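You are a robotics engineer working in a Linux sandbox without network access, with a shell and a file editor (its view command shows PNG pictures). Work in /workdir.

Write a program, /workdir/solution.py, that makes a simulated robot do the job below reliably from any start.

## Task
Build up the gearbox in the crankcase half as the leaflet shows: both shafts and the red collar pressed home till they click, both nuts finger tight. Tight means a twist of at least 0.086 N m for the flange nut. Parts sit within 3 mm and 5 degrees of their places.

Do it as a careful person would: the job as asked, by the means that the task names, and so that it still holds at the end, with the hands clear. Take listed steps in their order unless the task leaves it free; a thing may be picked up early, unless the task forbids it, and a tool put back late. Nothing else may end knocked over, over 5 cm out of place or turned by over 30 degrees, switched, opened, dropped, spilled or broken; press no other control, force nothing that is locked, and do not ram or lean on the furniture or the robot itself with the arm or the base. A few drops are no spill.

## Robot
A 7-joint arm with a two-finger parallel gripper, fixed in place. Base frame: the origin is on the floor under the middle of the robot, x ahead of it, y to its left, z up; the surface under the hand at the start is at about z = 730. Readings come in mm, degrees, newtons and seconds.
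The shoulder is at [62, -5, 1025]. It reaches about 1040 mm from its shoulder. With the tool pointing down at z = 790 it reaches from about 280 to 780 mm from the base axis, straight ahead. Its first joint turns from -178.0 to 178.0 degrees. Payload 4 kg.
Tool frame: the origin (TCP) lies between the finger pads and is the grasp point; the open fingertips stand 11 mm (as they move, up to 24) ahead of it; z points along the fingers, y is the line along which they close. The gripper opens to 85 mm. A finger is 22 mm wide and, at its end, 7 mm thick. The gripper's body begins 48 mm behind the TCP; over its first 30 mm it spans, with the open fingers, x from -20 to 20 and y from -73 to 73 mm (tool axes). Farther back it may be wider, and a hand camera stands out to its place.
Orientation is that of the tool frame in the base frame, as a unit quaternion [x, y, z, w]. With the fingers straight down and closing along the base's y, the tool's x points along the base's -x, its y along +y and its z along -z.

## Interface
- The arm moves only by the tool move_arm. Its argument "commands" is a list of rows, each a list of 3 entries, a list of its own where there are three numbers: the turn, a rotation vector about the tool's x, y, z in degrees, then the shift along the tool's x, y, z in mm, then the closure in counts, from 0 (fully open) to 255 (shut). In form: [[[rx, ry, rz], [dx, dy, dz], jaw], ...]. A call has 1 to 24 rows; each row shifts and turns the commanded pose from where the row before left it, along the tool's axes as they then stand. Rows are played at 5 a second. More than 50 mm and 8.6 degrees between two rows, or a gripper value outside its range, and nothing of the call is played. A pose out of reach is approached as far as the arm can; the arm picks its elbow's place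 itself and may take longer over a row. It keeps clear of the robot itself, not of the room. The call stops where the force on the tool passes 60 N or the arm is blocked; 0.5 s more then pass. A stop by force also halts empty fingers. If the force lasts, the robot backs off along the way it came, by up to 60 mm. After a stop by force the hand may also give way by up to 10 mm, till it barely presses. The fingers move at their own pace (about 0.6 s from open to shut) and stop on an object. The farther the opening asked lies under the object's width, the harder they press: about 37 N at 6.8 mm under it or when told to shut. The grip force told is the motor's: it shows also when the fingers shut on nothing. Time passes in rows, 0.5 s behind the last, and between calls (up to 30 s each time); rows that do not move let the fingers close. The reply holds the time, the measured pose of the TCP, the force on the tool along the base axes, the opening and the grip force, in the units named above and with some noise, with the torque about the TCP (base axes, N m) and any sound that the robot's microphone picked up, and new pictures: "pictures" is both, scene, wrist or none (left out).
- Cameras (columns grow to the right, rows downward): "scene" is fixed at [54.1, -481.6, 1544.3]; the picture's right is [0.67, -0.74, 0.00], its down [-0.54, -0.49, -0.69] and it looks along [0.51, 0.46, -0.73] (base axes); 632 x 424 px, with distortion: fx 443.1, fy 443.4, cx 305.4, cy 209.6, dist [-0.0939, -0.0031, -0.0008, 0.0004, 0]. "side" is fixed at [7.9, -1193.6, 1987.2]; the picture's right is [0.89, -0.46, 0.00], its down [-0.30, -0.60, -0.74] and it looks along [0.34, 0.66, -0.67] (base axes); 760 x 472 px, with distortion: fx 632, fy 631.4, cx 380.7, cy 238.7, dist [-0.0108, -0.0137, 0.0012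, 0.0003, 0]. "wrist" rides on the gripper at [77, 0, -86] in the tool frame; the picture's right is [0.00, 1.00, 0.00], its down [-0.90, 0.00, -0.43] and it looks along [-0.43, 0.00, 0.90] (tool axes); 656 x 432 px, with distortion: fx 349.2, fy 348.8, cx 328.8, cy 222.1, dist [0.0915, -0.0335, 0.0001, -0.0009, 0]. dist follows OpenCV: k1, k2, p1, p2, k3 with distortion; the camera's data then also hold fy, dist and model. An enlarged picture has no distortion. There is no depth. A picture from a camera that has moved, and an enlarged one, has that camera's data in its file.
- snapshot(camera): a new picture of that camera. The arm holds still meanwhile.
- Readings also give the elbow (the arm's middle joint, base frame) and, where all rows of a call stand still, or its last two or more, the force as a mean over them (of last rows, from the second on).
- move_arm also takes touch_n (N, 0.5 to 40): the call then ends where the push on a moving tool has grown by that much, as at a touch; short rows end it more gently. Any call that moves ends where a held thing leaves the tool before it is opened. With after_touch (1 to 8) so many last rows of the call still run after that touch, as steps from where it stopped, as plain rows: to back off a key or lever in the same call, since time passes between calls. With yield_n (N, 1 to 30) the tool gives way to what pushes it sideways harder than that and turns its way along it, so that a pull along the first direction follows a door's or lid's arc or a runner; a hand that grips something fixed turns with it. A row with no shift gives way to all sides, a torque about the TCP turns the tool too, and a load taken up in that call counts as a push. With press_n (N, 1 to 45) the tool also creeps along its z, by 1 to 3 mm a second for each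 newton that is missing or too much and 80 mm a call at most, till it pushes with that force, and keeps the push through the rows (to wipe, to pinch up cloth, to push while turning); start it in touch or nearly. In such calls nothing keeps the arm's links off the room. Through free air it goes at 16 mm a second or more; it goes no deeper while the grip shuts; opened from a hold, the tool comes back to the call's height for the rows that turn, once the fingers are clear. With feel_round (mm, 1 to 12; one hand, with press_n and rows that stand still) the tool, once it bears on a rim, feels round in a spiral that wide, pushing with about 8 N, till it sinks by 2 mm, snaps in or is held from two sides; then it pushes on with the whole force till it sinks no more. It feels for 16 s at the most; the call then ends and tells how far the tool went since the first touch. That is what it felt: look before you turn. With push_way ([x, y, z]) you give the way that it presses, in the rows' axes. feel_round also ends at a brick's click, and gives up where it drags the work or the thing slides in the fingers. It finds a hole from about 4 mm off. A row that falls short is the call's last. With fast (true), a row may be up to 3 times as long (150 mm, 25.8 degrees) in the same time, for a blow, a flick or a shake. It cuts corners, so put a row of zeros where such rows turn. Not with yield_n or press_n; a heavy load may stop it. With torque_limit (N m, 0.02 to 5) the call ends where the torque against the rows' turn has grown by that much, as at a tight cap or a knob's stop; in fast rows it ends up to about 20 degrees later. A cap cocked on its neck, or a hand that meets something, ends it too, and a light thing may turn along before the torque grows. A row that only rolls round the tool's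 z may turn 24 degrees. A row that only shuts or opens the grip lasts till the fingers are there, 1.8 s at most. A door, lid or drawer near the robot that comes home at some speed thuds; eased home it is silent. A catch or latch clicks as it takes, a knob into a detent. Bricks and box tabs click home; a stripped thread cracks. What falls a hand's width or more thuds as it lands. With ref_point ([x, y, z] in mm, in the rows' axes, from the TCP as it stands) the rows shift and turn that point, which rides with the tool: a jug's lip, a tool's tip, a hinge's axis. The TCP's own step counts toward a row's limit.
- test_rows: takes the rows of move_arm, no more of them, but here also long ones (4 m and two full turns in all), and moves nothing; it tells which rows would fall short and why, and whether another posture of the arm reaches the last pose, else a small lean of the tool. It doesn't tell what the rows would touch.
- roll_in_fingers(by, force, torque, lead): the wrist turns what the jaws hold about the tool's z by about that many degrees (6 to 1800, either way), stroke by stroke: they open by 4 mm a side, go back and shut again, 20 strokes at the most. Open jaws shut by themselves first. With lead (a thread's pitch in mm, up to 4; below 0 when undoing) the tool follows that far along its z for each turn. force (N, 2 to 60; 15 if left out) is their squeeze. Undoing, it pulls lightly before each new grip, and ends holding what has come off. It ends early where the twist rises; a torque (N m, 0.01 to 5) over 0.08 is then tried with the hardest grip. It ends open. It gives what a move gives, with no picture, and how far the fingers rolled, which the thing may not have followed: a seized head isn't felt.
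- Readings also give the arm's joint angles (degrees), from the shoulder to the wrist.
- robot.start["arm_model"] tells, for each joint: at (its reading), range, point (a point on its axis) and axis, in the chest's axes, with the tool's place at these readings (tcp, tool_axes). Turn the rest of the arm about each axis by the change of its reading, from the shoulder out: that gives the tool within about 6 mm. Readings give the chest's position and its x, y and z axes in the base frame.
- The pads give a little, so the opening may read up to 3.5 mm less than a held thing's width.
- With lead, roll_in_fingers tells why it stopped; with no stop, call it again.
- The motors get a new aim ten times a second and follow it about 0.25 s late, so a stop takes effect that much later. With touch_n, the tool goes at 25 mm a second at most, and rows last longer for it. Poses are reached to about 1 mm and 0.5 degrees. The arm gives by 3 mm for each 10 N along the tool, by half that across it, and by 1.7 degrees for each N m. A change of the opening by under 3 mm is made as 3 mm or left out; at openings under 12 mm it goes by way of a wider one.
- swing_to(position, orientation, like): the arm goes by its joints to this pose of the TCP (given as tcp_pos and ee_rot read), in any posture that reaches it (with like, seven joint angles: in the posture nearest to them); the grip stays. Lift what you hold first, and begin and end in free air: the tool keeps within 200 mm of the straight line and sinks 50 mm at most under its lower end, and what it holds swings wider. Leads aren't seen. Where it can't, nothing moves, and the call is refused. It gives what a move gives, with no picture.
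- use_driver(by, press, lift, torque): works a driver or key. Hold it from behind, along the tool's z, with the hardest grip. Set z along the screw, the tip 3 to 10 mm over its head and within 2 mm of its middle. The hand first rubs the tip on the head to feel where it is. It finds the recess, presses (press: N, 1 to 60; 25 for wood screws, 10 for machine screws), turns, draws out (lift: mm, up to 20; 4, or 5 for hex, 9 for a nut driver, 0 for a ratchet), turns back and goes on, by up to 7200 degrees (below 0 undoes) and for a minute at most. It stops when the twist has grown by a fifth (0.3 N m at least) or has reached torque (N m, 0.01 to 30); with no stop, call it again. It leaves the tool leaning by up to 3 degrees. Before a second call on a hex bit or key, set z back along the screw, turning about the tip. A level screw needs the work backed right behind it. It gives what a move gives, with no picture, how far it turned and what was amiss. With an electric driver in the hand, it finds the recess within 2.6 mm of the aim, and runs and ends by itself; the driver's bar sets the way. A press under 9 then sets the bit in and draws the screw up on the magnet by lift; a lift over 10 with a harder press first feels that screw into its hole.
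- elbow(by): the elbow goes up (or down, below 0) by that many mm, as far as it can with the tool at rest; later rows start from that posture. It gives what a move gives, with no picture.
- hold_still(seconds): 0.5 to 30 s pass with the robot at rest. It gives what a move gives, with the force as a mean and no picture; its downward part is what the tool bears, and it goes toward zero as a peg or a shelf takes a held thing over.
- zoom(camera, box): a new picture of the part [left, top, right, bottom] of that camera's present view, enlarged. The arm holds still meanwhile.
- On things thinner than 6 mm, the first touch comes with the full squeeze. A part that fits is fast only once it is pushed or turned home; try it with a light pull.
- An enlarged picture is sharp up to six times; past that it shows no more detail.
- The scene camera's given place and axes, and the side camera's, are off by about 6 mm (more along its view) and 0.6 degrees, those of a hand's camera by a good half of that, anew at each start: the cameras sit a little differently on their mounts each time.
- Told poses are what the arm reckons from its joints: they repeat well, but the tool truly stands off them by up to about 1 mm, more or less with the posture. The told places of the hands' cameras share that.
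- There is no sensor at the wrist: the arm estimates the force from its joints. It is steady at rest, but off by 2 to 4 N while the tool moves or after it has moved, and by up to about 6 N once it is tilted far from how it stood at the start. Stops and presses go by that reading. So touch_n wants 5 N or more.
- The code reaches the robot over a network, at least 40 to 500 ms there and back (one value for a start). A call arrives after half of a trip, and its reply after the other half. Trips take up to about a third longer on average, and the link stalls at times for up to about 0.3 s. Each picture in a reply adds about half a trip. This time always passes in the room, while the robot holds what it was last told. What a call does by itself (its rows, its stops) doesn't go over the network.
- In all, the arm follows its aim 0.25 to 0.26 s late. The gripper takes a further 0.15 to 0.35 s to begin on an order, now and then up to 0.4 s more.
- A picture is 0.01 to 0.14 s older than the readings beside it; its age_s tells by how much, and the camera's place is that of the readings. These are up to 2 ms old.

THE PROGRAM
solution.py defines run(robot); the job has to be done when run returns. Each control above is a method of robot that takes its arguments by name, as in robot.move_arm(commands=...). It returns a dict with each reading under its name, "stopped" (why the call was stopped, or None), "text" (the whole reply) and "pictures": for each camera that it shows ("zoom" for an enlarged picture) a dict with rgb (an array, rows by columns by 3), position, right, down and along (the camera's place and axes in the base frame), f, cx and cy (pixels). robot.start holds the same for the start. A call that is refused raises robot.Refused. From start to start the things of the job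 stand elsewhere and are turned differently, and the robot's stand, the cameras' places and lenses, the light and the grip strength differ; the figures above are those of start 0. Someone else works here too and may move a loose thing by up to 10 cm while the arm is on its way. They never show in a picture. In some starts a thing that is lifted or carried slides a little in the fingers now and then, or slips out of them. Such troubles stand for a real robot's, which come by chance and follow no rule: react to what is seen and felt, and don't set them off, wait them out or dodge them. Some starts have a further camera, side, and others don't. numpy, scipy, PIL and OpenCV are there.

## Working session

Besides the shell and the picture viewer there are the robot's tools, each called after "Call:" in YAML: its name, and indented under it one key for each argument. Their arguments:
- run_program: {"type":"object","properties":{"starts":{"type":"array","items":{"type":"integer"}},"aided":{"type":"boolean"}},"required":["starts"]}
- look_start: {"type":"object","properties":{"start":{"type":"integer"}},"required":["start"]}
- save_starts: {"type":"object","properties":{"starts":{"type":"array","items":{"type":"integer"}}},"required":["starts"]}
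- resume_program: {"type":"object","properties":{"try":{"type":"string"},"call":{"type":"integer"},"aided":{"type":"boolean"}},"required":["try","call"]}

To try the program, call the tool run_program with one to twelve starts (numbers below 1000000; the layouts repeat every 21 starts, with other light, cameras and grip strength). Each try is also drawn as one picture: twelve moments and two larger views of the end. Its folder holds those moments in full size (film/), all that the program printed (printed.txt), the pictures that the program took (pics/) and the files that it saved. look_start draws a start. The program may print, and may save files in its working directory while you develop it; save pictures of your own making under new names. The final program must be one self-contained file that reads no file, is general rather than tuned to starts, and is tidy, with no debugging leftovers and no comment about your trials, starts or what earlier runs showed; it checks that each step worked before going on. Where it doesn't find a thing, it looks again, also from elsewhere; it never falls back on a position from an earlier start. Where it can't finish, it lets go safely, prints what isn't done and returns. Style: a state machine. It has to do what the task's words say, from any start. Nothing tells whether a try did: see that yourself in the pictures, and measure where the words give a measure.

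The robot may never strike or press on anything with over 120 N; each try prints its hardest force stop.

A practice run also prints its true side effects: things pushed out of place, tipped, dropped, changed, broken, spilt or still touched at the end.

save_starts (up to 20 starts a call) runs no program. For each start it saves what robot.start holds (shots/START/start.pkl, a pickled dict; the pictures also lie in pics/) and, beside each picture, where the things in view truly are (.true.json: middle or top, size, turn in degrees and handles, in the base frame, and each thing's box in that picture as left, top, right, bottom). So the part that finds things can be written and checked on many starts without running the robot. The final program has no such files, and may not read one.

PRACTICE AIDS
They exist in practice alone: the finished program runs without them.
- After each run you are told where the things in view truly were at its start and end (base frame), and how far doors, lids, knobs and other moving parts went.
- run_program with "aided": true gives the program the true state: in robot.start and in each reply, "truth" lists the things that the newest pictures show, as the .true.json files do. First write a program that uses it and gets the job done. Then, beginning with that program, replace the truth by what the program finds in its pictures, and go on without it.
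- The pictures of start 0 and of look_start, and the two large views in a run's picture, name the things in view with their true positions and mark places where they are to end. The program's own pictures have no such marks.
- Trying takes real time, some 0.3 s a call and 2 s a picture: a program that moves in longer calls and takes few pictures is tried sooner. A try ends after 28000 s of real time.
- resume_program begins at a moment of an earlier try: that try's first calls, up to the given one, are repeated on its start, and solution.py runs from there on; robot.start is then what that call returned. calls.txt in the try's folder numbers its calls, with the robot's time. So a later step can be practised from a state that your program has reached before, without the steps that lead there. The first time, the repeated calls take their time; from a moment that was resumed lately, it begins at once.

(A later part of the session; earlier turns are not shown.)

Call:
run_program:
  starts: [1,2,3,4,5,6,7,8,9,10,11,12]
  aided: true

```text
start 1: the program ran to its end; ended at 178 s after 120 calls; force stops 0; side effects: none; picture: runs/010_start1/film.png
truly, at the start (base frame, mm): crankcase half middle [674.0, -3.0, 787.0], turned -69.0 degrees; red ringed bright gear middle [453.0, 144.0, 736.0], turned -107.0 degrees; red ringed dark gear middle [430.0, 226.0, 736.0], turned 77.0 degrees; yellow ringed bright gear middle [753.0, 184.0, 736.0], turned -34.0 degrees; yellow ringed dark gear middle [690.0, -265.0, 736.0], turned 16.0 degrees; green ringed bright gear middle [485.0, 39.0, 736.0], turned -65.0 degrees; green ringed dark gear middle [739.0, 386.0, 736.0], turned 108.0 degrees; blue ringed bright gear middle [760.0, 270.0, 736.0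], turned -164.0 degrees; blue ringed dark gear middle [521.0, -66.0, 736.0], turned -162.0 degrees; small bronze spacer middle [470.0, -226.0, 735.0], turned -124.0 degrees; large bronze spacer middle [378.0, 307.0, 735.0], turned 67.0 degrees; distance tube middle [428.0, 440.0, 757.0], turned 127.0 degrees; distance tube middle [458.0, -182.0, 757.0], turned 128.0 degrees; bearing bridge middle [832.0, 426.0, 735.0], turned -81.0 degrees; black oil seal middle [819.0, -12.0, 734.0], turned -8.0 degrees; front sprocket middle [376.0, -20.0, 735.0], turned 39.0 degrees
truly, at the end (base frame, mm): crankcase half middle [674.0, -3.0, 787.0], turned -69.0 degrees; red ringed bright gear middle [454.0, 143.0, 736.0], turned -107.0 degrees; red ringed dark gear middle [430.0, 226.0, 736.0], turned 77.0 degrees; yellow ringed bright gear middle [753.0, 184.0, 736.0], turned -34.0 degrees; yellow ringed dark gear middle [690.0, -265.0, 736.0], turned 16.0 degrees; green ringed bright gear middle [485.0, 39.0, 736.0], turned -65.0 degrees; green ringed dark gear middle [739.0, 386.0, 736.0], turned 108.0 degrees; blue ringed bright gear middle [760.0, 270.0, 736.0], turned -164.0 degrees; blue ringed dark gear middle [521.0, -66.0, 736.0], turned -162.0 degrees; small bronze spacer middle [470.0, -226.0, 735.0], turned -124.0 degrees; large bronze spacer middle [380.0, 307.0, 735.0], turned 65.0 degrees; distance tube middle [428.0, 440.0, 757.0], turned 127.0 degrees; distance tube middle [458.0, -182.0, 757.0], turned 128.0 degrees; bearing bridge middle [832.0, 426.0, 735.0], turned -81.0 degrees; black oil seal middle [819.0, -12.0, 734.0], turned -8.0 degrees; front sprocket middle [377.0, -21.0, 735.0], turned 38.0 degrees
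survey 15.4 17.33895206451416 [31.9, 32.8, 1.7, 51.5, -1.0, 96.0, -120.6]
calib 44.1 60.073511600494385 [-29.8, 59.6, -46.2, 55.6, 19.0, 76.1, 87.1]
red ringed bright gear True 70.7 -41.1
red ringed dark gear True 95.9 -43.0
large bronze spacer True 123.3 -45.7
distance tube True 152.2 -27.7
front sprocket True 177.7 -39.5
end 177.7 288.8714487552643

start 2: the program ran to its end; ended at 120 s after 85 calls; force stops 0; side effects: none; picture: runs/010_start2/film.png
truly, at the start (base frame, mm): crankcase half middle [618.0, -23.0, 787.0], turned -91.0 degrees; red ringed bright gear middle [520.0, -172.0, 736.0], turned 64.0 degrees; red ringed dark gear middle [626.0, 156.0, 736.0], turned -89.0 degrees; yellow ringed bright gear middle [448.0, -39.0, 736.0], turned 121.0 degrees; yellow ringed dark gear middle [449.0, -192.0, 736.0], turned 7.0 degrees; green ringed bright gear middle [702.0, -236.0, 736.0], turned -99.0 degrees; green ringed dark gear middle [431.0, 104.0, 736.0], turned -106.0 degrees; blue ringed bright gear middle [794.0, 203.0, 736.0], turned -16.0 degrees; blue ringed dark gear middle [763.0, -370.0, 736.0], turned 154.0 degrees; small bronze spacer middle [687.0, -180.0, 735.0], turned -126.0 degrees; large bronze spacer middle [426.0, 372.0, 735.0], turned 31.0 degrees; distance tube middle [809.0, 29.0, 757.0], turned -91.0 degrees; distance tube middle [658.0, -345.0, 757.0], turned -69.0 degrees; bearing bridge middle [733.0, -34.0, 735.0], turned 94.0 degrees; black oil seal middle [587.0, -178.0, 734.0], turned -89.0 degrees; front sprocket middle [586.0, -371.0, 735.0], turned -125.0 degrees
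truly, at the end (base frame, mm): crankcase half middle [618.0, -23.0, 787.0], turned -91.0 degrees; red ringed bright gear middle [520.0, -172.0, 736.0], turned 64.0 degrees; red ringed dark gear middle [626.0, 156.0, 736.0], turned -89.0 degrees; yellow ringed bright gear middle [448.0, -39.0, 736.0], turned 121.0 degrees; yellow ringed dark gear middle [449.0, -192.0, 736.0], turned 8.0 degrees; green ringed bright gear middle [702.0, -236.0, 736.0], turned -99.0 degrees; green ringed dark gear middle [431.0, 104.0, 736.0], turned -106.0 degrees; blue ringed bright gear middle [794.0, 203.0, 736.0], turned -16.0 degrees; blue ringed dark gear middle [763.0, -370.0, 736.0], turned 154.0 degrees; small bronze spacer middle [687.0, -180.0, 735.0], turned -126.0 degrees; large bronze spacer middle [426.0, 370.0, 735.0], turned 30.0 degrees; distance tube middle [809.0, 29.0, 757.0], turned -91.0 degrees; distance tube middle [658.0, -345.0, 757.0], turned -69.0 degrees; bearing bridge middle [733.0, -34.0, 735.0], turned 94.0 degrees; black oil seal middle [587.0, -178.0, 734.0], turned -89.0 degrees; front sprocket middle [586.0, -371.0, 735.0], turned -125.0 degrees
survey 19.8 29.26558756828308 [23.5, 33.6, -17.3, 51.8, 9.6, 96.0, -127.3]
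calib 45.9 79.70300698280334 [-42.9, 61.5, -65.6, 70.1, 34.5, 74.3, 77.1]
yellow ringed dark gear True 71.2 -52.1
green ringed dark gear True 95.1 -62.5
large bronze spacer True 119.6 -59.7
end 119.6 202.8908314704895

start 3: the program ran to its end; ended at 79 s after 67 calls; force stops 0; side effects: none; picture: runs/010_start3/film.png
truly, at the start (base frame, mm): crankcase half middle [619.0, 13.0, 787.0], turned -90.0 degrees; red ringed bright gear middle [458.0, 16.0, 736.0], turned 71.0 degrees; red ringed dark gear middle [597.0, 415.0, 736.0], turned 116.0 degrees; yellow ringed bright gear middle [485.0, 140.0, 736.0], turned -95.0 degrees; yellow ringed dark gear middle [475.0, -91.0, 736.0], turned -59.0 degrees; green ringed bright gear middle [577.0, -251.0, 736.0], turned -158.0 degrees; green ringed dark gear middle [735.0, 68.0, 736.0], turned 25.0 degrees; blue ringed bright gear middle [553.0, 253.0, 736.0], turned 20.0 degrees; blue ringed dark gear middle [653.0, -290.0, 736.0], turned 130.0 degrees; small bronze spacer middle [700.0, -230.0, 735.0], turned 102.0 degrees; large bronze spacer middle [792.0, 289.0, 735.0], turned 176.0 degrees; distance tube middle [783.0, 336.0, 757.0], turned 65.0 degrees; distance tube middle [658.0, -229.0, 757.0], turned 115.0 degrees; bearing bridge middle [773.0, -82.0, 735.0], turned 69.0 degrees; black oil seal middle [505.0, -269.0, 734.0], turned 169.0 degrees; front sprocket middle [823.0, 66.0, 735.0], turned -86.0 degrees
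truly, at the end (base frame, mm): crankcase half middle [619.0, 13.0, 787.0], turned -90.0 degrees; red ringed bright gear middle [458.0, 16.0, 736.0], turned 71.0 degrees; red ringed dark gear middle [597.0, 415.0, 736.0], turned 116.0 degrees; yellow ringed bright gear middle [485.0, 140.0, 736.0], turned -95.0 degrees; yellow ringed dark gear middle [475.0, -91.0, 736.0], turned -59.0 degrees; green ringed bright gear middle [577.0, -251.0, 736.0], turned -158.0 degrees; green ringed dark gear middle [735.0, 68.0, 736.0], turned 25.0 degrees; blue ringed bright gear middle [556.0, 253.0, 736.0], turned 19.0 degrees; blue ringed dark gear middle [653.0, -290.0, 736.0], turned 130.0 degrees; small bronze spacer middle [700.0, -230.0, 735.0], turned 102.0 degrees; large bronze spacer middle [792.0, 289.0, 735.0], turned 176.0 degrees; distance tube middle [783.0, 336.0, 757.0], turned 65.0 degrees; distance tube middle [658.0, -229.0, 757.0], turned 115.0 degrees; bearing bridge middle [773.0, -82.0, 735.0], turned 69.0 degrees; black oil seal middle [505.0, -271.0, 734.0], turned 167.0 degrees; front sprocket middle [823.0, 66.0, 735.0], turned -86.0 degrees
survey 17.5 19.681380033493042 [31.0, 32.9, -0.1, 51.2, -0.1, 96.0, -121.4]
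calib 38.8 58.12950158119202 [-36.0, 55.4, -52.3, 71.2, 21.9, 69.0, 81.2]
   SLID lift blue ringed bright gear [1.4 2.6 0.3] 0 [555.0, 254.0, 909.0] 51.2 51.2 1.4
   SLID hover blue ringed bright gear [-0.9  2.7  0.1] 0 [623.0, 14.0, 908.0] 51.2 51.2 3.6
blue ringed bright gear True 58.7 -41.3
   SLID lift black oil seal [-0.2  1.3 -0.1] 2 [505.0, -270.0, 904.0] 29.7 29.7 1.4
   SLID hover black oil seal [-1.8  1.9 -1. ] 2 [621.0, 11.0, 903.0] 29.7 29.7 4.0
black oil seal True 79.0 -29.8
end 79.0 141.2303750514984

start 4: the program ran to its end; ended at 133 s after 121 calls; force stops 0; side effects: none; picture: runs/010_start4/film.png
truly, at the start (base frame, mm): crankcase half middle [621.0, -15.0, 787.0], turned -89.0 degrees; red ringed bright gear middle [518.0, -21.0, 736.0], turned -8.0 degrees; red ringed dark gear middle [758.0, 345.0, 736.0], turned -123.0 degrees; yellow ringed bright gear middle [619.0, 239.0, 736.0], turned 59.0 degrees; yellow ringed dark gear middle [608.0, -182.0, 736.0], turned -164.0 degrees; green ringed bright gear middle [391.0, -32.0, 736.0], turned -94.0 degrees; green ringed dark gear middle [504.0, 53.0, 736.0], turned 100.0 degrees; blue ringed bright gear middle [486.0, 180.0, 736.0], turned 73.0 degrees; blue ringed dark gear middle [701.0, -277.0, 736.0], turned 75.0 degrees; small bronze spacer middle [457.0, -213.0, 735.0], turned -153.0 degrees; large bronze spacer middle [809.0, 274.0, 735.0], turned 89.0 degrees; distance tube middle [822.0, 140.0, 757.0], turned -54.0 degrees; distance tube middle [759.0, -303.0, 757.0], turned -58.0 degrees; bearing bridge middle [746.0, 13.0, 735.0], turned -83.0 degrees; black oil seal middle [539.0, -373.0, 734.0], turned -108.0 degrees; front sprocket middle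 [732.0, -197.0, 735.0], turned -40.0 degrees
truly, at the end (base frame, mm): crankcase half middle [621.0, -15.0, 787.0], turned -89.0 degrees; red ringed bright gear middle [518.0, -21.0, 736.0], turned -8.0 degrees; red ringed dark gear middle [758.0, 345.0, 736.0], turned -123.0 degrees; yellow ringed bright gear middle [617.0, 240.0, 736.0], turned 59.0 degrees; yellow ringed dark gear middle [608.0, -182.0, 736.0], turned -164.0 degrees; green ringed bright gear middle [391.0, -32.0, 736.0], turned -95.0 degrees; green ringed dark gear middle [504.0, 53.0, 736.0], turned 100.0 degrees; blue ringed bright gear middle [485.0, 180.0, 736.0], turned 74.0 degrees; blue ringed dark gear middle [701.0, -277.0, 736.0], turned 75.0 degrees; small bronze spacer middle [457.0, -213.0, 735.0], turned -155.0 degrees; large bronze spacer middle [809.0, 274.0, 735.0], turned 89.0 degrees; distance tube middle [822.0, 140.0, 757.0], turned -54.0 degrees; distance tube middle [759.0, -303.0, 757.0], turned -58.0 degrees; bearing bridge middle [746.0, 13.0, 735.0], turned -83.0 degrees; black oil seal middle [539.0, -373.0, 734.0], turned -110.0 degrees; front sprocket middle [732.0, -197.0, 735.0], turned -40.0 degrees
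survey 16.7 25.065945386886597 [36.2, 32.0, 10.1, 53.3, -5.1, 95.2, -117.9]
calib 36.5 56.605270862579346 [-35.4, 52.6, -43.2, 70.2, 13.9, 68.6, 89.9]
yellow ringed bright gear True 54.5 -29.1
green ringed bright gear True 74.3 -29.1
blue ringed bright gear True 93.5 -34.5
small bronze spacer True 113.6 -20.1
   SLID hover black oil seal [ 2.  -1.5  0. ] 1 [621.0, -13.0, 904.0] 29.5 29.5 3.9
black oil seal True 132.9 -14.7
end 132.9 244.23797249794006

start 5: the program ran to its end; ended at 227 s after 157 calls; force stops 0; side effects: none; picture: runs/010_start5/film.png
truly, at the start (base frame, mm): crankcase half middle [644.0, 31.0, 787.0], turned -89.0 degrees; red ringed bright gear middle [573.0, -179.0, 736.0], turned 12.0 degrees; red ringed dark gear middle [446.0, 215.0, 736.0], turned -137.0 degrees; yellow ringed bright gear middle [655.0, 262.0, 736.0], turned -30.0 degrees; yellow ringed dark gear middle [492.0, -128.0, 736.0], turned -153.0 degrees; green ringed bright gear middle [605.0, -247.0, 736.0], turned 133.0 degrees; green ringed dark gear middle [404.0, 312.0, 736.0], turned 59.0 degrees; blue ringed bright gear middle [480.0, 51.0, 736.0], turned -12.0 degrees; blue ringed dark gear middle [570.0, 247.0, 736.0], turned -98.0 degrees; small bronze spacer middle [441.0, -297.0, 735.0], turned -45.0 degrees; large bronze spacer middle [630.0, 336.0, 735.0], turned -37.0 degrees; distance tube middle [743.0, 122.0, 757.0], turned 160.0 degrees; distance tube middle [664.0, -173.0, 757.0], turned 57.0 degrees; bearing bridge middle [790.0, -98.0, 735.0], turned 115.0 degrees; black oil seal middle [804.0, -269.0, 734.0], turned -64.0 degrees; front sprocket middle [519.0, -292.0, 735.0], turned -149.0 degrees
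truly, at the end (base frame, mm): crankcase half middle [644.0, 31.0, 787.0], turned -89.0 degrees; red ringed bright gear middle [573.0, -179.0, 736.0], turned 12.0 degrees; red ringed dark gear middle [446.0, 215.0, 736.0], turned -137.0 degrees; yellow ringed bright gear middle [655.0, 262.0, 736.0], turned -30.0 degrees; yellow ringed dark gear middle [493.0, -127.0, 736.0], turned -153.0 degrees; green ringed bright gear middle [605.0, -247.0, 736.0], turned 133.0 degrees; green ringed dark gear middle [404.0, 312.0, 736.0], turned 59.0 degrees; blue ringed bright gear middle [480.0, 51.0, 736.0], turned -12.0 degrees; blue ringed dark gear middle [571.0, 246.0, 736.0], turned -98.0 degrees; small bronze spacer middle [440.0, -297.0, 735.0], turned -46.0 degrees; large bronze spacer middle [630.0, 335.0, 735.0], turned -38.0 degrees; distance tube middle [743.0, 122.0, 757.0], turned 160.0 degrees; distance tube middle [664.0, -173.0, 757.0], turned 57.0 degrees; bearing bridge middle [790.0, -98.0, 735.0], turned 115.0 degrees; black oil seal middle [804.0, -269.0, 734.0], turned -64.0 degrees; front sprocket middle [519.0, -292.0, 735.0], turned -149.0 degrees
survey 19.4 27.909586668014526 [34.0, 32.5, 6.3, 51.9, -3.5, 95.9, -119.2]
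calib 46.2 67.52362036705017 [-30.2, 54.9, -44.9, 66.7, 15.8, 68.8, 84.7]
red ringed dark gear True 71.0 -38.0
yellow ringed dark gear True 94.7 -24.8
green ringed dark gear True 119.9 -40.7
blue ringed dark gear True 144.3 -34.1
small bronze spacer True 173.7 -20.0
large bronze spacer True 200.8 -29.5
front sprocket True 226.8 -20.5
end 226.8 353.12973976135254

start 6: the program ran to its end; ended at 124 s after 102 calls; force stops 0; side effects: none; picture: runs/010_start6/film.png
truly, at the start (base frame, mm): crankcase half middle [605.0, 1.0, 787.0], turned -91.0 degrees; red ringed bright gear middle [743.0, -220.0, 736.0], turned -137.0 degrees; red ringed dark gear middle [582.0, 358.0, 736.0], turned 143.0 degrees; yellow ringed bright gear middle [559.0, 249.0, 736.0], turned -141.0 degrees; yellow ringed dark gear middle [469.0, -189.0, 736.0], turned -13.0 degrees; green ringed bright gear middle [616.0, -279.0, 736.0], turned -169.0 degrees; green ringed dark gear middle [793.0, 186.0, 736.0], turned -83.0 degrees; blue ringed bright gear middle [427.0, 54.0, 736.0], turned -89.0 degrees; blue ringed dark gear middle [452.0, -82.0, 736.0], turned -86.0 degrees; small bronze spacer middle [743.0, -285.0, 735.0], turned 160.0 degrees; large bronze spacer middle [748.0, 314.0, 735.0], turned 123.0 degrees; distance tube middle [737.0, 85.0, 757.0], turned 40.0 degrees; distance tube middle [613.0, -399.0, 757.0], turned -92.0 degrees; bearing bridge middle [749.0, -63.0, 735.0], turned -84.0 degrees; black oil seal middle [565.0, -170.0, 734.0], turned 129.0 degrees; front sprocket middle [887.0, -298.0, 735.0], turned 78.0 degrees
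truly, at the end (base frame, mm): crankcase half middle [605.0, 1.0, 787.0], turned -91.0 degrees; red ringed bright gear middle [743.0, -220.0, 736.0], turned -137.0 degrees; red ringed dark gear middle [583.0, 358.0, 736.0], turned 143.0 degrees; yellow ringed bright gear middle [560.0, 248.0, 736.0], turned -141.0 degrees; yellow ringed dark gear middle [469.0, -189.0, 736.0], turned -13.0 degrees; green ringed bright gear middle [617.0, -279.0, 736.0], turned -169.0 degrees; green ringed dark gear middle [793.0, 186.0, 736.0], turned -83.0 degrees; blue ringed bright gear middle [427.0, 54.0, 736.0], turned -89.0 degrees; blue ringed dark gear middle [452.0, -82.0, 736.0], turned -86.0 degrees; small bronze spacer middle [743.0, -285.0, 735.0], turned 160.0 degrees; large bronze spacer middle [748.0, 314.0, 735.0], turned 123.0 degrees; distance tube middle [737.0, 85.0, 757.0], turned 40.0 degrees; distance tube middle [613.0, -399.0, 757.0], turned -92.0 degrees; bearing bridge middle [749.0, -63.0, 735.0], turned -84.0 degrees; black oil seal middle [565.0, -170.0, 734.0], turned 129.0 degrees; front sprocket middle [887.0, -298.0, 735.0], turned 78.0 degrees
survey 13.1 21.430670499801636 [30.1, 32.5, -2.3, 52.1, 1.2, 95.3, -121.8]
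calib 34.3 56.173707008361816 [-39.4, 54.8, -54.3, 74.2, 23.0, 68.2, 82.0]
red ringed dark gear True 58.2 -40.9
yellow ringed bright gear True 78.3 -41.0
yellow ringed dark gear True 102.3 -33.7
green ringed bright gear True 124.1 -28.8
end 124.1 221.59895539283752

start 7: the program ran to its end; ended at 137 s after 120 calls; force stops 0; side effects: none; picture: runs/010_start7/film.png
truly, at the start (base frame, mm): crankcase half middle [624.0, 128.0, 787.0], turned -180.0 degrees; red ringed bright gear middle [576.0, -19.0, 736.0], turned -44.0 degrees; red ringed dark gear middle [624.0, 363.0, 736.0], turned -91.0 degrees; yellow ringed bright gear middle [456.0, 362.0, 736.0], turned 75.0 degrees; yellow ringed dark gear middle [586.0, 264.0, 736.0], turned 20.0 degrees; green ringed bright gear middle [669.0, -27.0, 736.0], turned -33.0 degrees; green ringed dark gear middle [544.0, 400.0, 736.0], turned 44.0 degrees; blue ringed bright gear middle [774.0, 410.0, 736.0], turned 175.0 degrees; blue ringed dark gear middle [398.0, -204.0, 736.0], turned -91.0 degrees; small bronze spacer middle [570.0, -199.0, 735.0], turned 24.0 degrees; large bronze spacer middle [451.0, 98.0, 735.0], turned -167.0 degrees; distance tube middle [458.0, 424.0, 757.0], turned -142.0 degrees; distance tube middle [392.0, -17.0, 757.0], turned 137.0 degrees; bearing bridge middle [819.0, -67.0, 735.0], turned -86.0 degrees; black oil seal middle [621.0, -274.0, 734.0], turned 77.0 degrees; front sprocket middle [712.0, -132.0, 735.0], turned -78.0 degrees
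truly, at the end (base frame, mm): crankcase half middle [624.0, 128.0, 787.0], turned -180.0 degrees; red ringed bright gear middle [576.0, -19.0, 736.0], turned -44.0 degrees; red ringed dark gear middle [622.0, 362.0, 736.0], turned -91.0 degrees; yellow ringed bright gear middle [456.0, 362.0, 736.0], turned 75.0 degrees; yellow ringed dark gear middle [586.0, 264.0, 736.0], turned 20.0 degrees; green ringed bright gear middle [669.0, -27.0, 736.0], turned -33.0 degrees; green ringed dark gear middle [544.0, 400.0, 736.0], turned 44.0 degrees; blue ringed bright gear middle [774.0, 410.0, 736.0], turned 175.0 degrees; blue ringed dark gear middle [397.0, -203.0, 736.0], turned -91.0 degrees; small bronze spacer middle [569.0, -198.0, 735.0], turned 23.0 degrees; large bronze spacer middle [451.0, 98.0, 735.0], turned -167.0 degrees; distance tube middle [458.0, 424.0, 757.0], turned -142.0 degrees; distance tube middle [391.0, -16.0, 757.0], turned 136.0 degrees; bearing bridge middle [819.0, -67.0, 735.0], turned -86.0 degrees; black oil seal middle [678.0, -76.0, 734.0], turned -164.0 degrees; front sprocket middle [712.0, -132.0, 735.0], turned -78.0 degrees
survey 13.4 22.607890129089355 [44.8, 33.4, 30.0, 53.3, -16.2, 96.7, -111.0]
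calib 33.8 68.12529587745667 [-14.6, 46.2, -26.3, 74.9, -1.6, 60.5, 86.8]
   SLID hover red ringed dark gear [-2.7 -1.1  0.1] 0 [620.0, 129.0, 912.0] 59.2 59.2 4.7
red ringed dark gear True 55.5 -14.5
blue ringed dark gear True 79.6 0.8
   SLID hover small bronze spacer [-1.8 -2.4 -2.3] 0 [621.0, 131.0, 906.0] 18.3 18.3 4.7
small bronze spacer True 98.4 -1.7
   SLID hover distance tube [-1.9 -1.8  0.1] 0 [622.0, 129.0, 907.0] 20.3 20.3 4.8
distance tube True 118.2 -10.5
   SLID hover black oil seal [-1.4 -2.3  0.3] 1 [624.0, 130.0, 905.0] 29.3 29.3 4.1
  ! 132.0 [ 650.5 -160.5  924.3] 0.0 stopped in row 7: the held thing left the tool; the commanded pose is now the measured one thud False
black oil seal True 137.4 -2.5
end 137.4 252.54532885551453

start 8: the program ran to its end; ended at 89 s after 66 calls; force stops 0; side effects: none; picture: runs/010_start8/film.png
truly, at the start (base frame, mm): crankcase half middle [620.0, 100.0, 787.0], turned -90.0 degrees; red ringed bright gear middle [760.0, -14.0, 736.0], turned 132.0 degrees; red ringed dark gear middle [664.0, 320.0, 736.0], turned -44.0 degrees; yellow ringed bright gear middle [516.0, 123.0, 736.0], turned 7.0 degrees; yellow ringed dark gear middle [377.0, -17.0, 736.0], turned 84.0 degrees; green ringed bright gear middle [434.0, 91.0, 736.0], turned -32.0 degrees; green ringed dark gear middle [570.0, 432.0, 736.0], turned 5.0 degrees; blue ringed bright gear middle [550.0, 268.0, 736.0], turned -104.0 degrees; blue ringed dark gear middle [705.0, -119.0, 736.0], turned 169.0 degrees; small bronze spacer middle [726.0, -228.0, 735.0], turned 61.0 degrees; large bronze spacer middle [467.0, 456.0, 735.0], turned -160.0 degrees; distance tube middle [520.0, 199.0, 757.0], turned 138.0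 degrees; distance tube middle [624.0, -213.0, 757.0], turned -92.0 degrees; bearing bridge middle [784.0, 133.0, 735.0], turned -69.0 degrees; black oil seal middle [775.0, -138.0, 734.0], turned -52.0 degrees; front sprocket middle [595.0, -82.0, 735.0], turned 156.0 degrees
truly, at the end (base frame, mm): crankcase half middle [620.0, 100.0, 787.0], turned -90.0 degrees; red ringed bright gear middle [760.0, -14.0, 736.0], turned 132.0 degrees; red ringed dark gear middle [664.0, 320.0, 736.0], turned -44.0 degrees; yellow ringed bright gear middle [516.0, 123.0, 736.0], turned 7.0 degrees; yellow ringed dark gear middle [376.0, -17.0, 736.0], turned 85.0 degrees; green ringed bright gear middle [434.0, 91.0, 736.0], turned -32.0 degrees; green ringed dark gear middle [570.0, 432.0, 736.0], turned 5.0 degrees; blue ringed bright gear middle [550.0, 268.0, 736.0], turned -104.0 degrees; blue ringed dark gear middle [705.0, -119.0, 736.0], turned 169.0 degrees; small bronze spacer middle [726.0, -228.0, 735.0], turned 61.0 degrees; large bronze spacer middle [467.0, 456.0, 735.0], turned -160.0 degrees; distance tube middle [520.0, 199.0, 757.0], turned 138.0 degrees; distance tube middle [623.0, -213.0, 757.0], turned -93.0 degrees; bearing bridge middle [784.0, 133.0, 735.0], turned -69.0 degrees; black oil seal middle [775.0, -138.0, 734.0], turned -52.0 degrees; front sprocket middle [595.0, -82.0, 735.0], turned 156.0 degrees
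survey 13.8 16.827236890792847 [30.3, 32.6, -2.1, 51.8, 1.0, 95.7, -121.9]
calib 39.4 55.47196054458618 [-29.3, 54.3, -54.0, 75.3, 23.7, 63.9, 71.4]
yellow ringed dark gear True 65.1 -51.9
distance tube True 88.5 -36.1
end 88.5 153.60069966316223

start 9: the program ran to its end; ended at 134 s after 103 calls; force stops 0; side effects: none; picture: runs/010_start9/film.png
truly, at the start (base frame, mm): crankcase half middle [593.0, -144.0, 787.0], turned -84.0 degrees; red ringed bright gear middle [458.0, -366.0, 736.0], turned -94.0 degrees; red ringed dark gear middle [420.0, -186.0, 736.0], turned -139.0 degrees; yellow ringed bright gear middle [788.0, 138.0, 736.0], turned -84.0 degrees; yellow ringed dark gear middle [445.0, -463.0, 736.0], turned 144.0 degrees; green ringed bright gear middle [779.0, -398.0, 736.0], turned 52.0 degrees; green ringed dark gear middle [463.0, 66.0, 736.0], turned -145.0 degrees; blue ringed bright gear middle [564.0, 165.0, 736.0], turned 75.0 degrees; blue ringed dark gear middle [591.0, -512.0, 736.0], turned 164.0 degrees; small bronze spacer middle [694.0, -320.0, 735.0], turned 93.0 degrees; large bronze spacer middle [716.0, -9.0, 735.0], turned 36.0 degrees; distance tube middle [571.0, 11.0, 757.0], turned -148.0 degrees; distance tube middle [396.0, -369.0, 757.0], turned 84.0 degrees; bearing bridge middle [739.0, -163.0, 735.0], turned -90.0 degrees; black oil seal middle [674.0, -533.0, 734.0], turned 135.0 degrees; front sprocket middle [628.0, -426.0, 735.0], turned -167.0 degrees
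truly, at the end (base frame, mm): crankcase half middle [593.0, -144.0, 787.0], turned -84.0 degrees; red ringed bright gear middle [458.0, -366.0, 736.0], turned -94.0 degrees; red ringed dark gear middle [420.0, -186.0, 736.0], turned -139.0 degrees; yellow ringed bright gear middle [788.0, 138.0, 736.0], turned -84.0 degrees; yellow ringed dark gear middle [444.0, -463.0, 736.0], turned 143.0 degrees; green ringed bright gear middle [779.0, -398.0, 736.0], turned 52.0 degrees; green ringed dark gear middle [462.0, 65.0, 736.0], turned -144.0 degrees; blue ringed bright gear middle [562.0, 165.0, 736.0], turned 75.0 degrees; blue ringed dark gear middle [591.0, -512.0, 736.0], turned 164.0 degrees; small bronze spacer middle [694.0, -320.0, 735.0], turned 93.0 degrees; large bronze spacer middle [716.0, -9.0, 735.0], turned 36.0 degrees; distance tube middle [571.0, 11.0, 757.0], turned -148.0 degrees; distance tube middle [457.0, -402.0, 741.0], turned 62.0 degrees; bearing bridge middle [739.0, -163.0, 735.0], turned -90.0 degrees; black oil seal middle [674.0, -533.0, 734.0], turned 135.0 degrees; front sprocket middle [628.0, -426.0, 735.0], turned -167.0 degrees
survey 18.8 30.05188751220703 [41.2, 32.6, 20.9, 53.2, -10.9, 95.8, -114.5]
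calib 42.0 76.91843628883362 [-42.1, 52.1, -31.2, 64.7, 5.3, 75.0, 108.2]
yellow ringed dark gear True 66.0 -3.2
green ringed dark gear True 89.0 -22.5
   SLID hover blue ringed bright gear [-1.1 -2.  -0.2] 1 [590.0, -144.0, 908.0] 51.2 51.2 4.3
blue ringed bright gear True 108.5 -22.9
  ! 127.6 [ 396.9 -370.1  924.9] 0.0 stopped in row 11: the held thing left the tool; the commanded pose is now the measured one thud False
distance tube True 133.9 -3.8
end 133.9 232.8774688243866

start 10: the program ran to its end; ended at 185 s after 181 calls; force stops 0; side effects: none; picture: runs/010_start10/film.png
truly, at the start (base frame, mm): crankcase half middle [638.0, 8.0, 787.0], turned -91.0 degrees; red ringed bright gear middle [494.0, -305.0, 736.0], turned 166.0 degrees; red ringed dark gear middle [341.0, 210.0, 736.0], turned -32.0 degrees; yellow ringed bright gear middle [661.0, 298.0, 736.0], turned 103.0 degrees; yellow ringed dark gear middle [490.0, -154.0, 736.0], turned 152.0 degrees; green ringed bright gear middle [613.0, -297.0, 736.0], turned -70.0 degrees; green ringed dark gear middle [526.0, 220.0, 736.0], turned 83.0 degrees; blue ringed bright gear middle [475.0, 30.0, 736.0], turned 124.0 degrees; blue ringed dark gear middle [558.0, -385.0, 736.0], turned 46.0 degrees; small bronze spacer middle [467.0, -70.0, 735.0], turned 82.0 degrees; large bronze spacer middle [503.0, 152.0, 735.0], turned -174.0 degrees; distance tube middle [594.0, 199.0, 757.0], turned -30.0 degrees; distance tube middle [412.0, -223.0, 757.0], turned 61.0 degrees; bearing bridge middle [810.0, -23.0, 735.0], turned -85.0 degrees; black oil seal middle [679.0, -369.0, 734.0], turned 176.0 degrees; front sprocket middle [764.0, -217.0, 735.0], turned -172.0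 degrees
truly, at the end (base frame, mm): crankcase half middle [638.0, 8.0, 787.0], turned -91.0 degrees; red ringed bright gear middle [583.0, -178.0, 736.0], turned -166.0 degrees; red ringed dark gear middle [342.0, 209.0, 736.0], turned -31.0 degrees; yellow ringed bright gear middle [661.0, 298.0, 736.0], turned 103.0 degrees; yellow ringed dark gear middle [490.0, -155.0, 736.0], turned 152.0 degrees; green ringed bright gear middle [613.0, -298.0, 736.0], turned -70.0 degrees; green ringed dark gear middle [526.0, 220.0, 736.0], turned 83.0 degrees; blue ringed bright gear middle [475.0, 30.0, 736.0], turned 124.0 degrees; blue ringed dark gear middle [493.0, -323.0, 736.0], turned 49.0 degrees; small bronze spacer middle [467.0, -71.0, 735.0], turned 82.0 degrees; large bronze spacer middle [504.0, 152.0, 735.0], turned -176.0 degrees; distance tube middle [595.0, 197.0, 757.0], turned -30.0 degrees; distance tube middle [411.0, -223.0, 757.0], turned 61.0 degrees; bearing bridge middle [810.0, -23.0, 735.0], turned -85.0 degrees; black oil seal middle [679.0, -369.0, 734.0], turned 176.0 degrees; front sprocket middle [764.0, -217.0, 735.0], turned -172.0 degrees
survey 11.8 19.18705916404724 [21.1, 34.7, -23.2, 50.9, 13.4, 96.7, -129.1]
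calib 31.8 61.26143836975098 [-38.7, 64.6, -69.8, 66.4, 39.5, 76.7, 71.8]
   SLID lift red ringed bright gear [ 1.  -0.2 -0.8] 2 [495.0, -305.0, 908.0] 31.6 31.6 1.6
  ! 42.7 [ 605.7 -122.6  925. ] 0.0 stopped in row 6: the held thing left the tool; the commanded pose is now the measured one thud False
   SLID hover red ringed bright gear [-59.5   2.9 170.5] 0 [583.0, -178.0, 736.0] 31.6 0.0 3.6
red ringed bright gear False 43.7 -59.0
red ringed dark gear True 64.2 -72.0
yellow ringed dark gear True 83.9 -57.5
green ringed bright gear True 101.7 -49.6
   SLID lift blue ringed dark gear [-36.1 -81.4 171.2] 0 [493.0, -323.0, 736.0] 0.0 0.0 1.4
blue ringed dark gear False 110.2 -47.7
   SLID hover small bronze spacer [-1.9  1.4 -0.5] 0 [640.0, 6.0, 906.0] 18.7 18.7 3.5
small bronze spacer True 127.2 -61.6
large bronze spacer True 144.7 -62.7
   SLID hover distance tube [-2.   1.1 -0.2] 1 [640.0, 7.0, 908.0] 20.7 20.7 3.9
distance tube True 162.4 -58.2
distance tube True 184.8 -57.5
end 184.8 318.6108934879303

start 11: the program ran to its end; ended at 140 s after 121 calls; force stops 0; side effects: none; picture: runs/010_start11/film.png
truly, at the start (base frame, mm): crankcase half middle [620.0, 27.0, 787.0], turned -88.0 degrees; red ringed bright gear middle [515.0, 68.0, 736.0], turned 79.0 degrees; red ringed dark gear middle [862.0, 380.0, 736.0], turned 103.0 degrees; yellow ringed bright gear middle [745.0, 382.0, 736.0], turned -105.0 degrees; yellow ringed dark gear middle [817.0, 153.0, 736.0], turned 56.0 degrees; green ringed bright gear middle [620.0, -149.0, 736.0], turned -33.0 degrees; green ringed dark gear middle [414.0, 307.0, 736.0], turned 8.0 degrees; blue ringed bright gear middle [569.0, 182.0, 736.0], turned -99.0 degrees; blue ringed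 dark gear middle [478.0, 131.0, 736.0], turned 99.0 degrees; small bronze spacer middle [495.0, -315.0, 735.0], turned -141.0 degrees; large bronze spacer middle [524.0, 391.0, 735.0], turned -159.0 degrees; distance tube middle [495.0, 208.0, 757.0], turned -146.0 degrees; distance tube middle [732.0, -101.0, 757.0], turned 151.0 degrees; bearing bridge middle [740.0, 50.0, 735.0], turned -90.0 degrees; black oil seal middle [490.0, -61.0, 734.0], turned 86.0 degrees; front sprocket middle [483.0, -131.0, 735.0], turned -13.0 degrees
truly, at the end (base frame, mm): crankcase half middle [620.0, 27.0, 787.0], turned -88.0 degrees; red ringed bright gear middle [515.0, 68.0, 736.0], turned 79.0 degrees; red ringed dark gear middle [862.0, 380.0, 736.0], turned 103.0 degrees; yellow ringed bright gear middle [745.0, 382.0, 736.0], turned -105.0 degrees; yellow ringed dark gear middle [817.0, 153.0, 736.0], turned 56.0 degrees; green ringed bright gear middle [620.0, -149.0, 736.0], turned -33.0 degrees; green ringed dark gear middle [414.0, 307.0, 736.0], turned 8.0 degrees; blue ringed bright gear middle [569.0, 182.0, 736.0], turned -99.0 degrees; blue ringed dark gear middle [478.0, 131.0, 736.0], turned 99.0 degrees; small bronze spacer middle [495.0, -316.0, 735.0], turned -141.0 degrees; large bronze spacer middle [524.0, 391.0, 735.0], turned -158.0 degrees; distance tube middle [495.0, 209.0, 757.0], turned -144.0 degrees; distance tube middle [732.0, -101.0, 757.0], turned 151.0 degrees; bearing bridge middle [740.0, 50.0, 735.0], turned -90.0 degrees; black oil seal middle [490.0, -61.0, 734.0], turned 86.0 degrees; front sprocket middle [484.0, -132.0, 735.0], turned -13.0 degrees
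survey 16.9 20.049844980239868 [34.0, 32.2, 5.7, 52.4, -3.0, 95.7, -119.2]
calib 37.4 56.33222484588623 [-33.8, 53.3, -48.1, 72.2, 17.9, 67.2, 82.8]
green ringed dark gear True 58.0 -41.5
small bronze spacer True 79.7 -20.0
large bronze spacer True 100.4 -35.3
distance tube True 121.3 -34.9
front sprocket True 139.7 -24.3
end 139.7 259.71217012405396

start 12: the program ran to its end; ended at 146 s after 139 calls; force stops 0; side effects: none; picture: runs/010_start12/film.png
truly, at the start (base frame, mm): crankcase half middle [597.0, -66.0, 787.0], turned -180.0 degrees; red ringed bright gear middle [399.0, -324.0, 736.0], turned 149.0 degrees; red ringed dark gear middle [554.0, 309.0, 736.0], turned 13.0 degrees; yellow ringed bright gear middle [523.0, 121.0, 736.0], turned 39.0 degrees; yellow ringed dark gear middle [445.0, -254.0, 736.0], turned 91.0 degrees; green ringed bright gear middle [738.0, -219.0, 736.0], turned -177.0 degrees; green ringed dark gear middle [809.0, 105.0, 736.0], turned 171.0 degrees; blue ringed bright gear middle [649.0, 88.0, 736.0], turned -141.0 degrees; blue ringed dark gear middle [592.0, -196.0, 736.0], turned -141.0 degrees; small bronze spacer middle [770.0, -303.0, 735.0], turned 114.0 degrees; large bronze spacer middle [584.0, 97.0, 735.0], turned 174.0 degrees; distance tube middle [424.0, 98.0, 757.0], turned 72.0 degrees; distance tube middle [560.0, -258.0, 757.0], turned 18.0 degrees; bearing bridge middle [788.0, -65.0, 735.0], turned -110.0 degrees; black oil seal middle [502.0, -372.0, 734.0], turned 103.0 degrees; front sprocket middle [717.0, -432.0, 735.0], turned -33.0 degrees
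truly, at the end (base frame, mm): crankcase half middle [597.0, -66.0, 787.0], turned -180.0 degrees; red ringed bright gear middle [399.0, -323.0, 736.0], turned 148.0 degrees; red ringed dark gear middle [554.0, 310.0, 736.0], turned 14.0 degrees; yellow ringed bright gear middle [524.0, 121.0, 736.0], turned 38.0 degrees; yellow ringed dark gear middle [534.0, -218.0, 736.0], turned 92.0 degrees; green ringed bright gear middle [738.0, -219.0, 736.0], turned -177.0 degrees; green ringed dark gear middle [809.0, 105.0, 736.0], turned 171.0 degrees; blue ringed bright gear middle [649.0, 88.0, 736.0], turned -141.0 degrees; blue ringed dark gear middle [592.0, -196.0, 736.0], turned -141.0 degrees; small bronze spacer middle [770.0, -303.0, 735.0], turned 114.0 degrees; large bronze spacer middle [584.0, 97.0, 735.0], turned 174.0 degrees; distance tube middle [588.0, -55.0, 783.0], turned -15.0 degrees; distance tube middle [561.0, -259.0, 757.0], turned 18.0 degrees; bearing bridge middle [788.0, -65.0, 735.0], turned -110.0 degrees; black oil seal middle [502.0, -372.0, 734.0], turned 102.0 degrees; front sprocket middle [717.0, -432.0, 735.0], turned -33.0 degrees
survey 17.6 25.18994927406311 [24.6, 33.6, -14.3, 51.0, 7.8, 96.2, -125.8]
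calib 38.7 59.64854836463928 [-47.7, 60.1, -63.7, 71.4, 32.2, 74.6, 82.1]
   SLID lift red ringed bright gear [ 0.9 -0.6 -0.5] 2 [399.0, -323.0, 907.0] 31.2 31.2 1.4
   SLID hover red ringed bright gear [-0.5 -0.6  0.2] 2 [597.0, -64.0, 907.0] 31.2 31.2 3.7
red ringed bright gear True 57.4 -45.8
  ! 68.8 [553.3 308.8 925.6] 39.3 stopped in row 4: the held thing left the tool; the commanded pose is now the measured one thud False
   SLID lift red ringed dark gear [  1.2   0.2 175. ] 0 [554.0, 310.0, 736.0] 59.3 39.3 1.5
red ringed dark gear False 69.7 -54.3
yellow ringed bright gear True 88.3 -55.3
   SLID lift yellow ringed dark gear [ 96.7   6.8 171.2] 0 [534.0, -218.0, 736.0] 0.0 0.0 1.3
yellow ringed dark gear False 98.3 -47.6
  ! 109.4 [597.7 -65.9 924.3] 0.0 stopped in row 10: the held thing left the tool; the commanded pose is now the measured one thud False
   SLID hover distance tube [ -8.9 -10.9 124.3] 0 [588.0, -55.0, 783.0] 20.8 0.0 4.2
distance tube False 110.3 -35.8
distance tube True 126.9 -43.2
black oil seal True 145.6 -40.7
end 145.6 265.6421182155609
```

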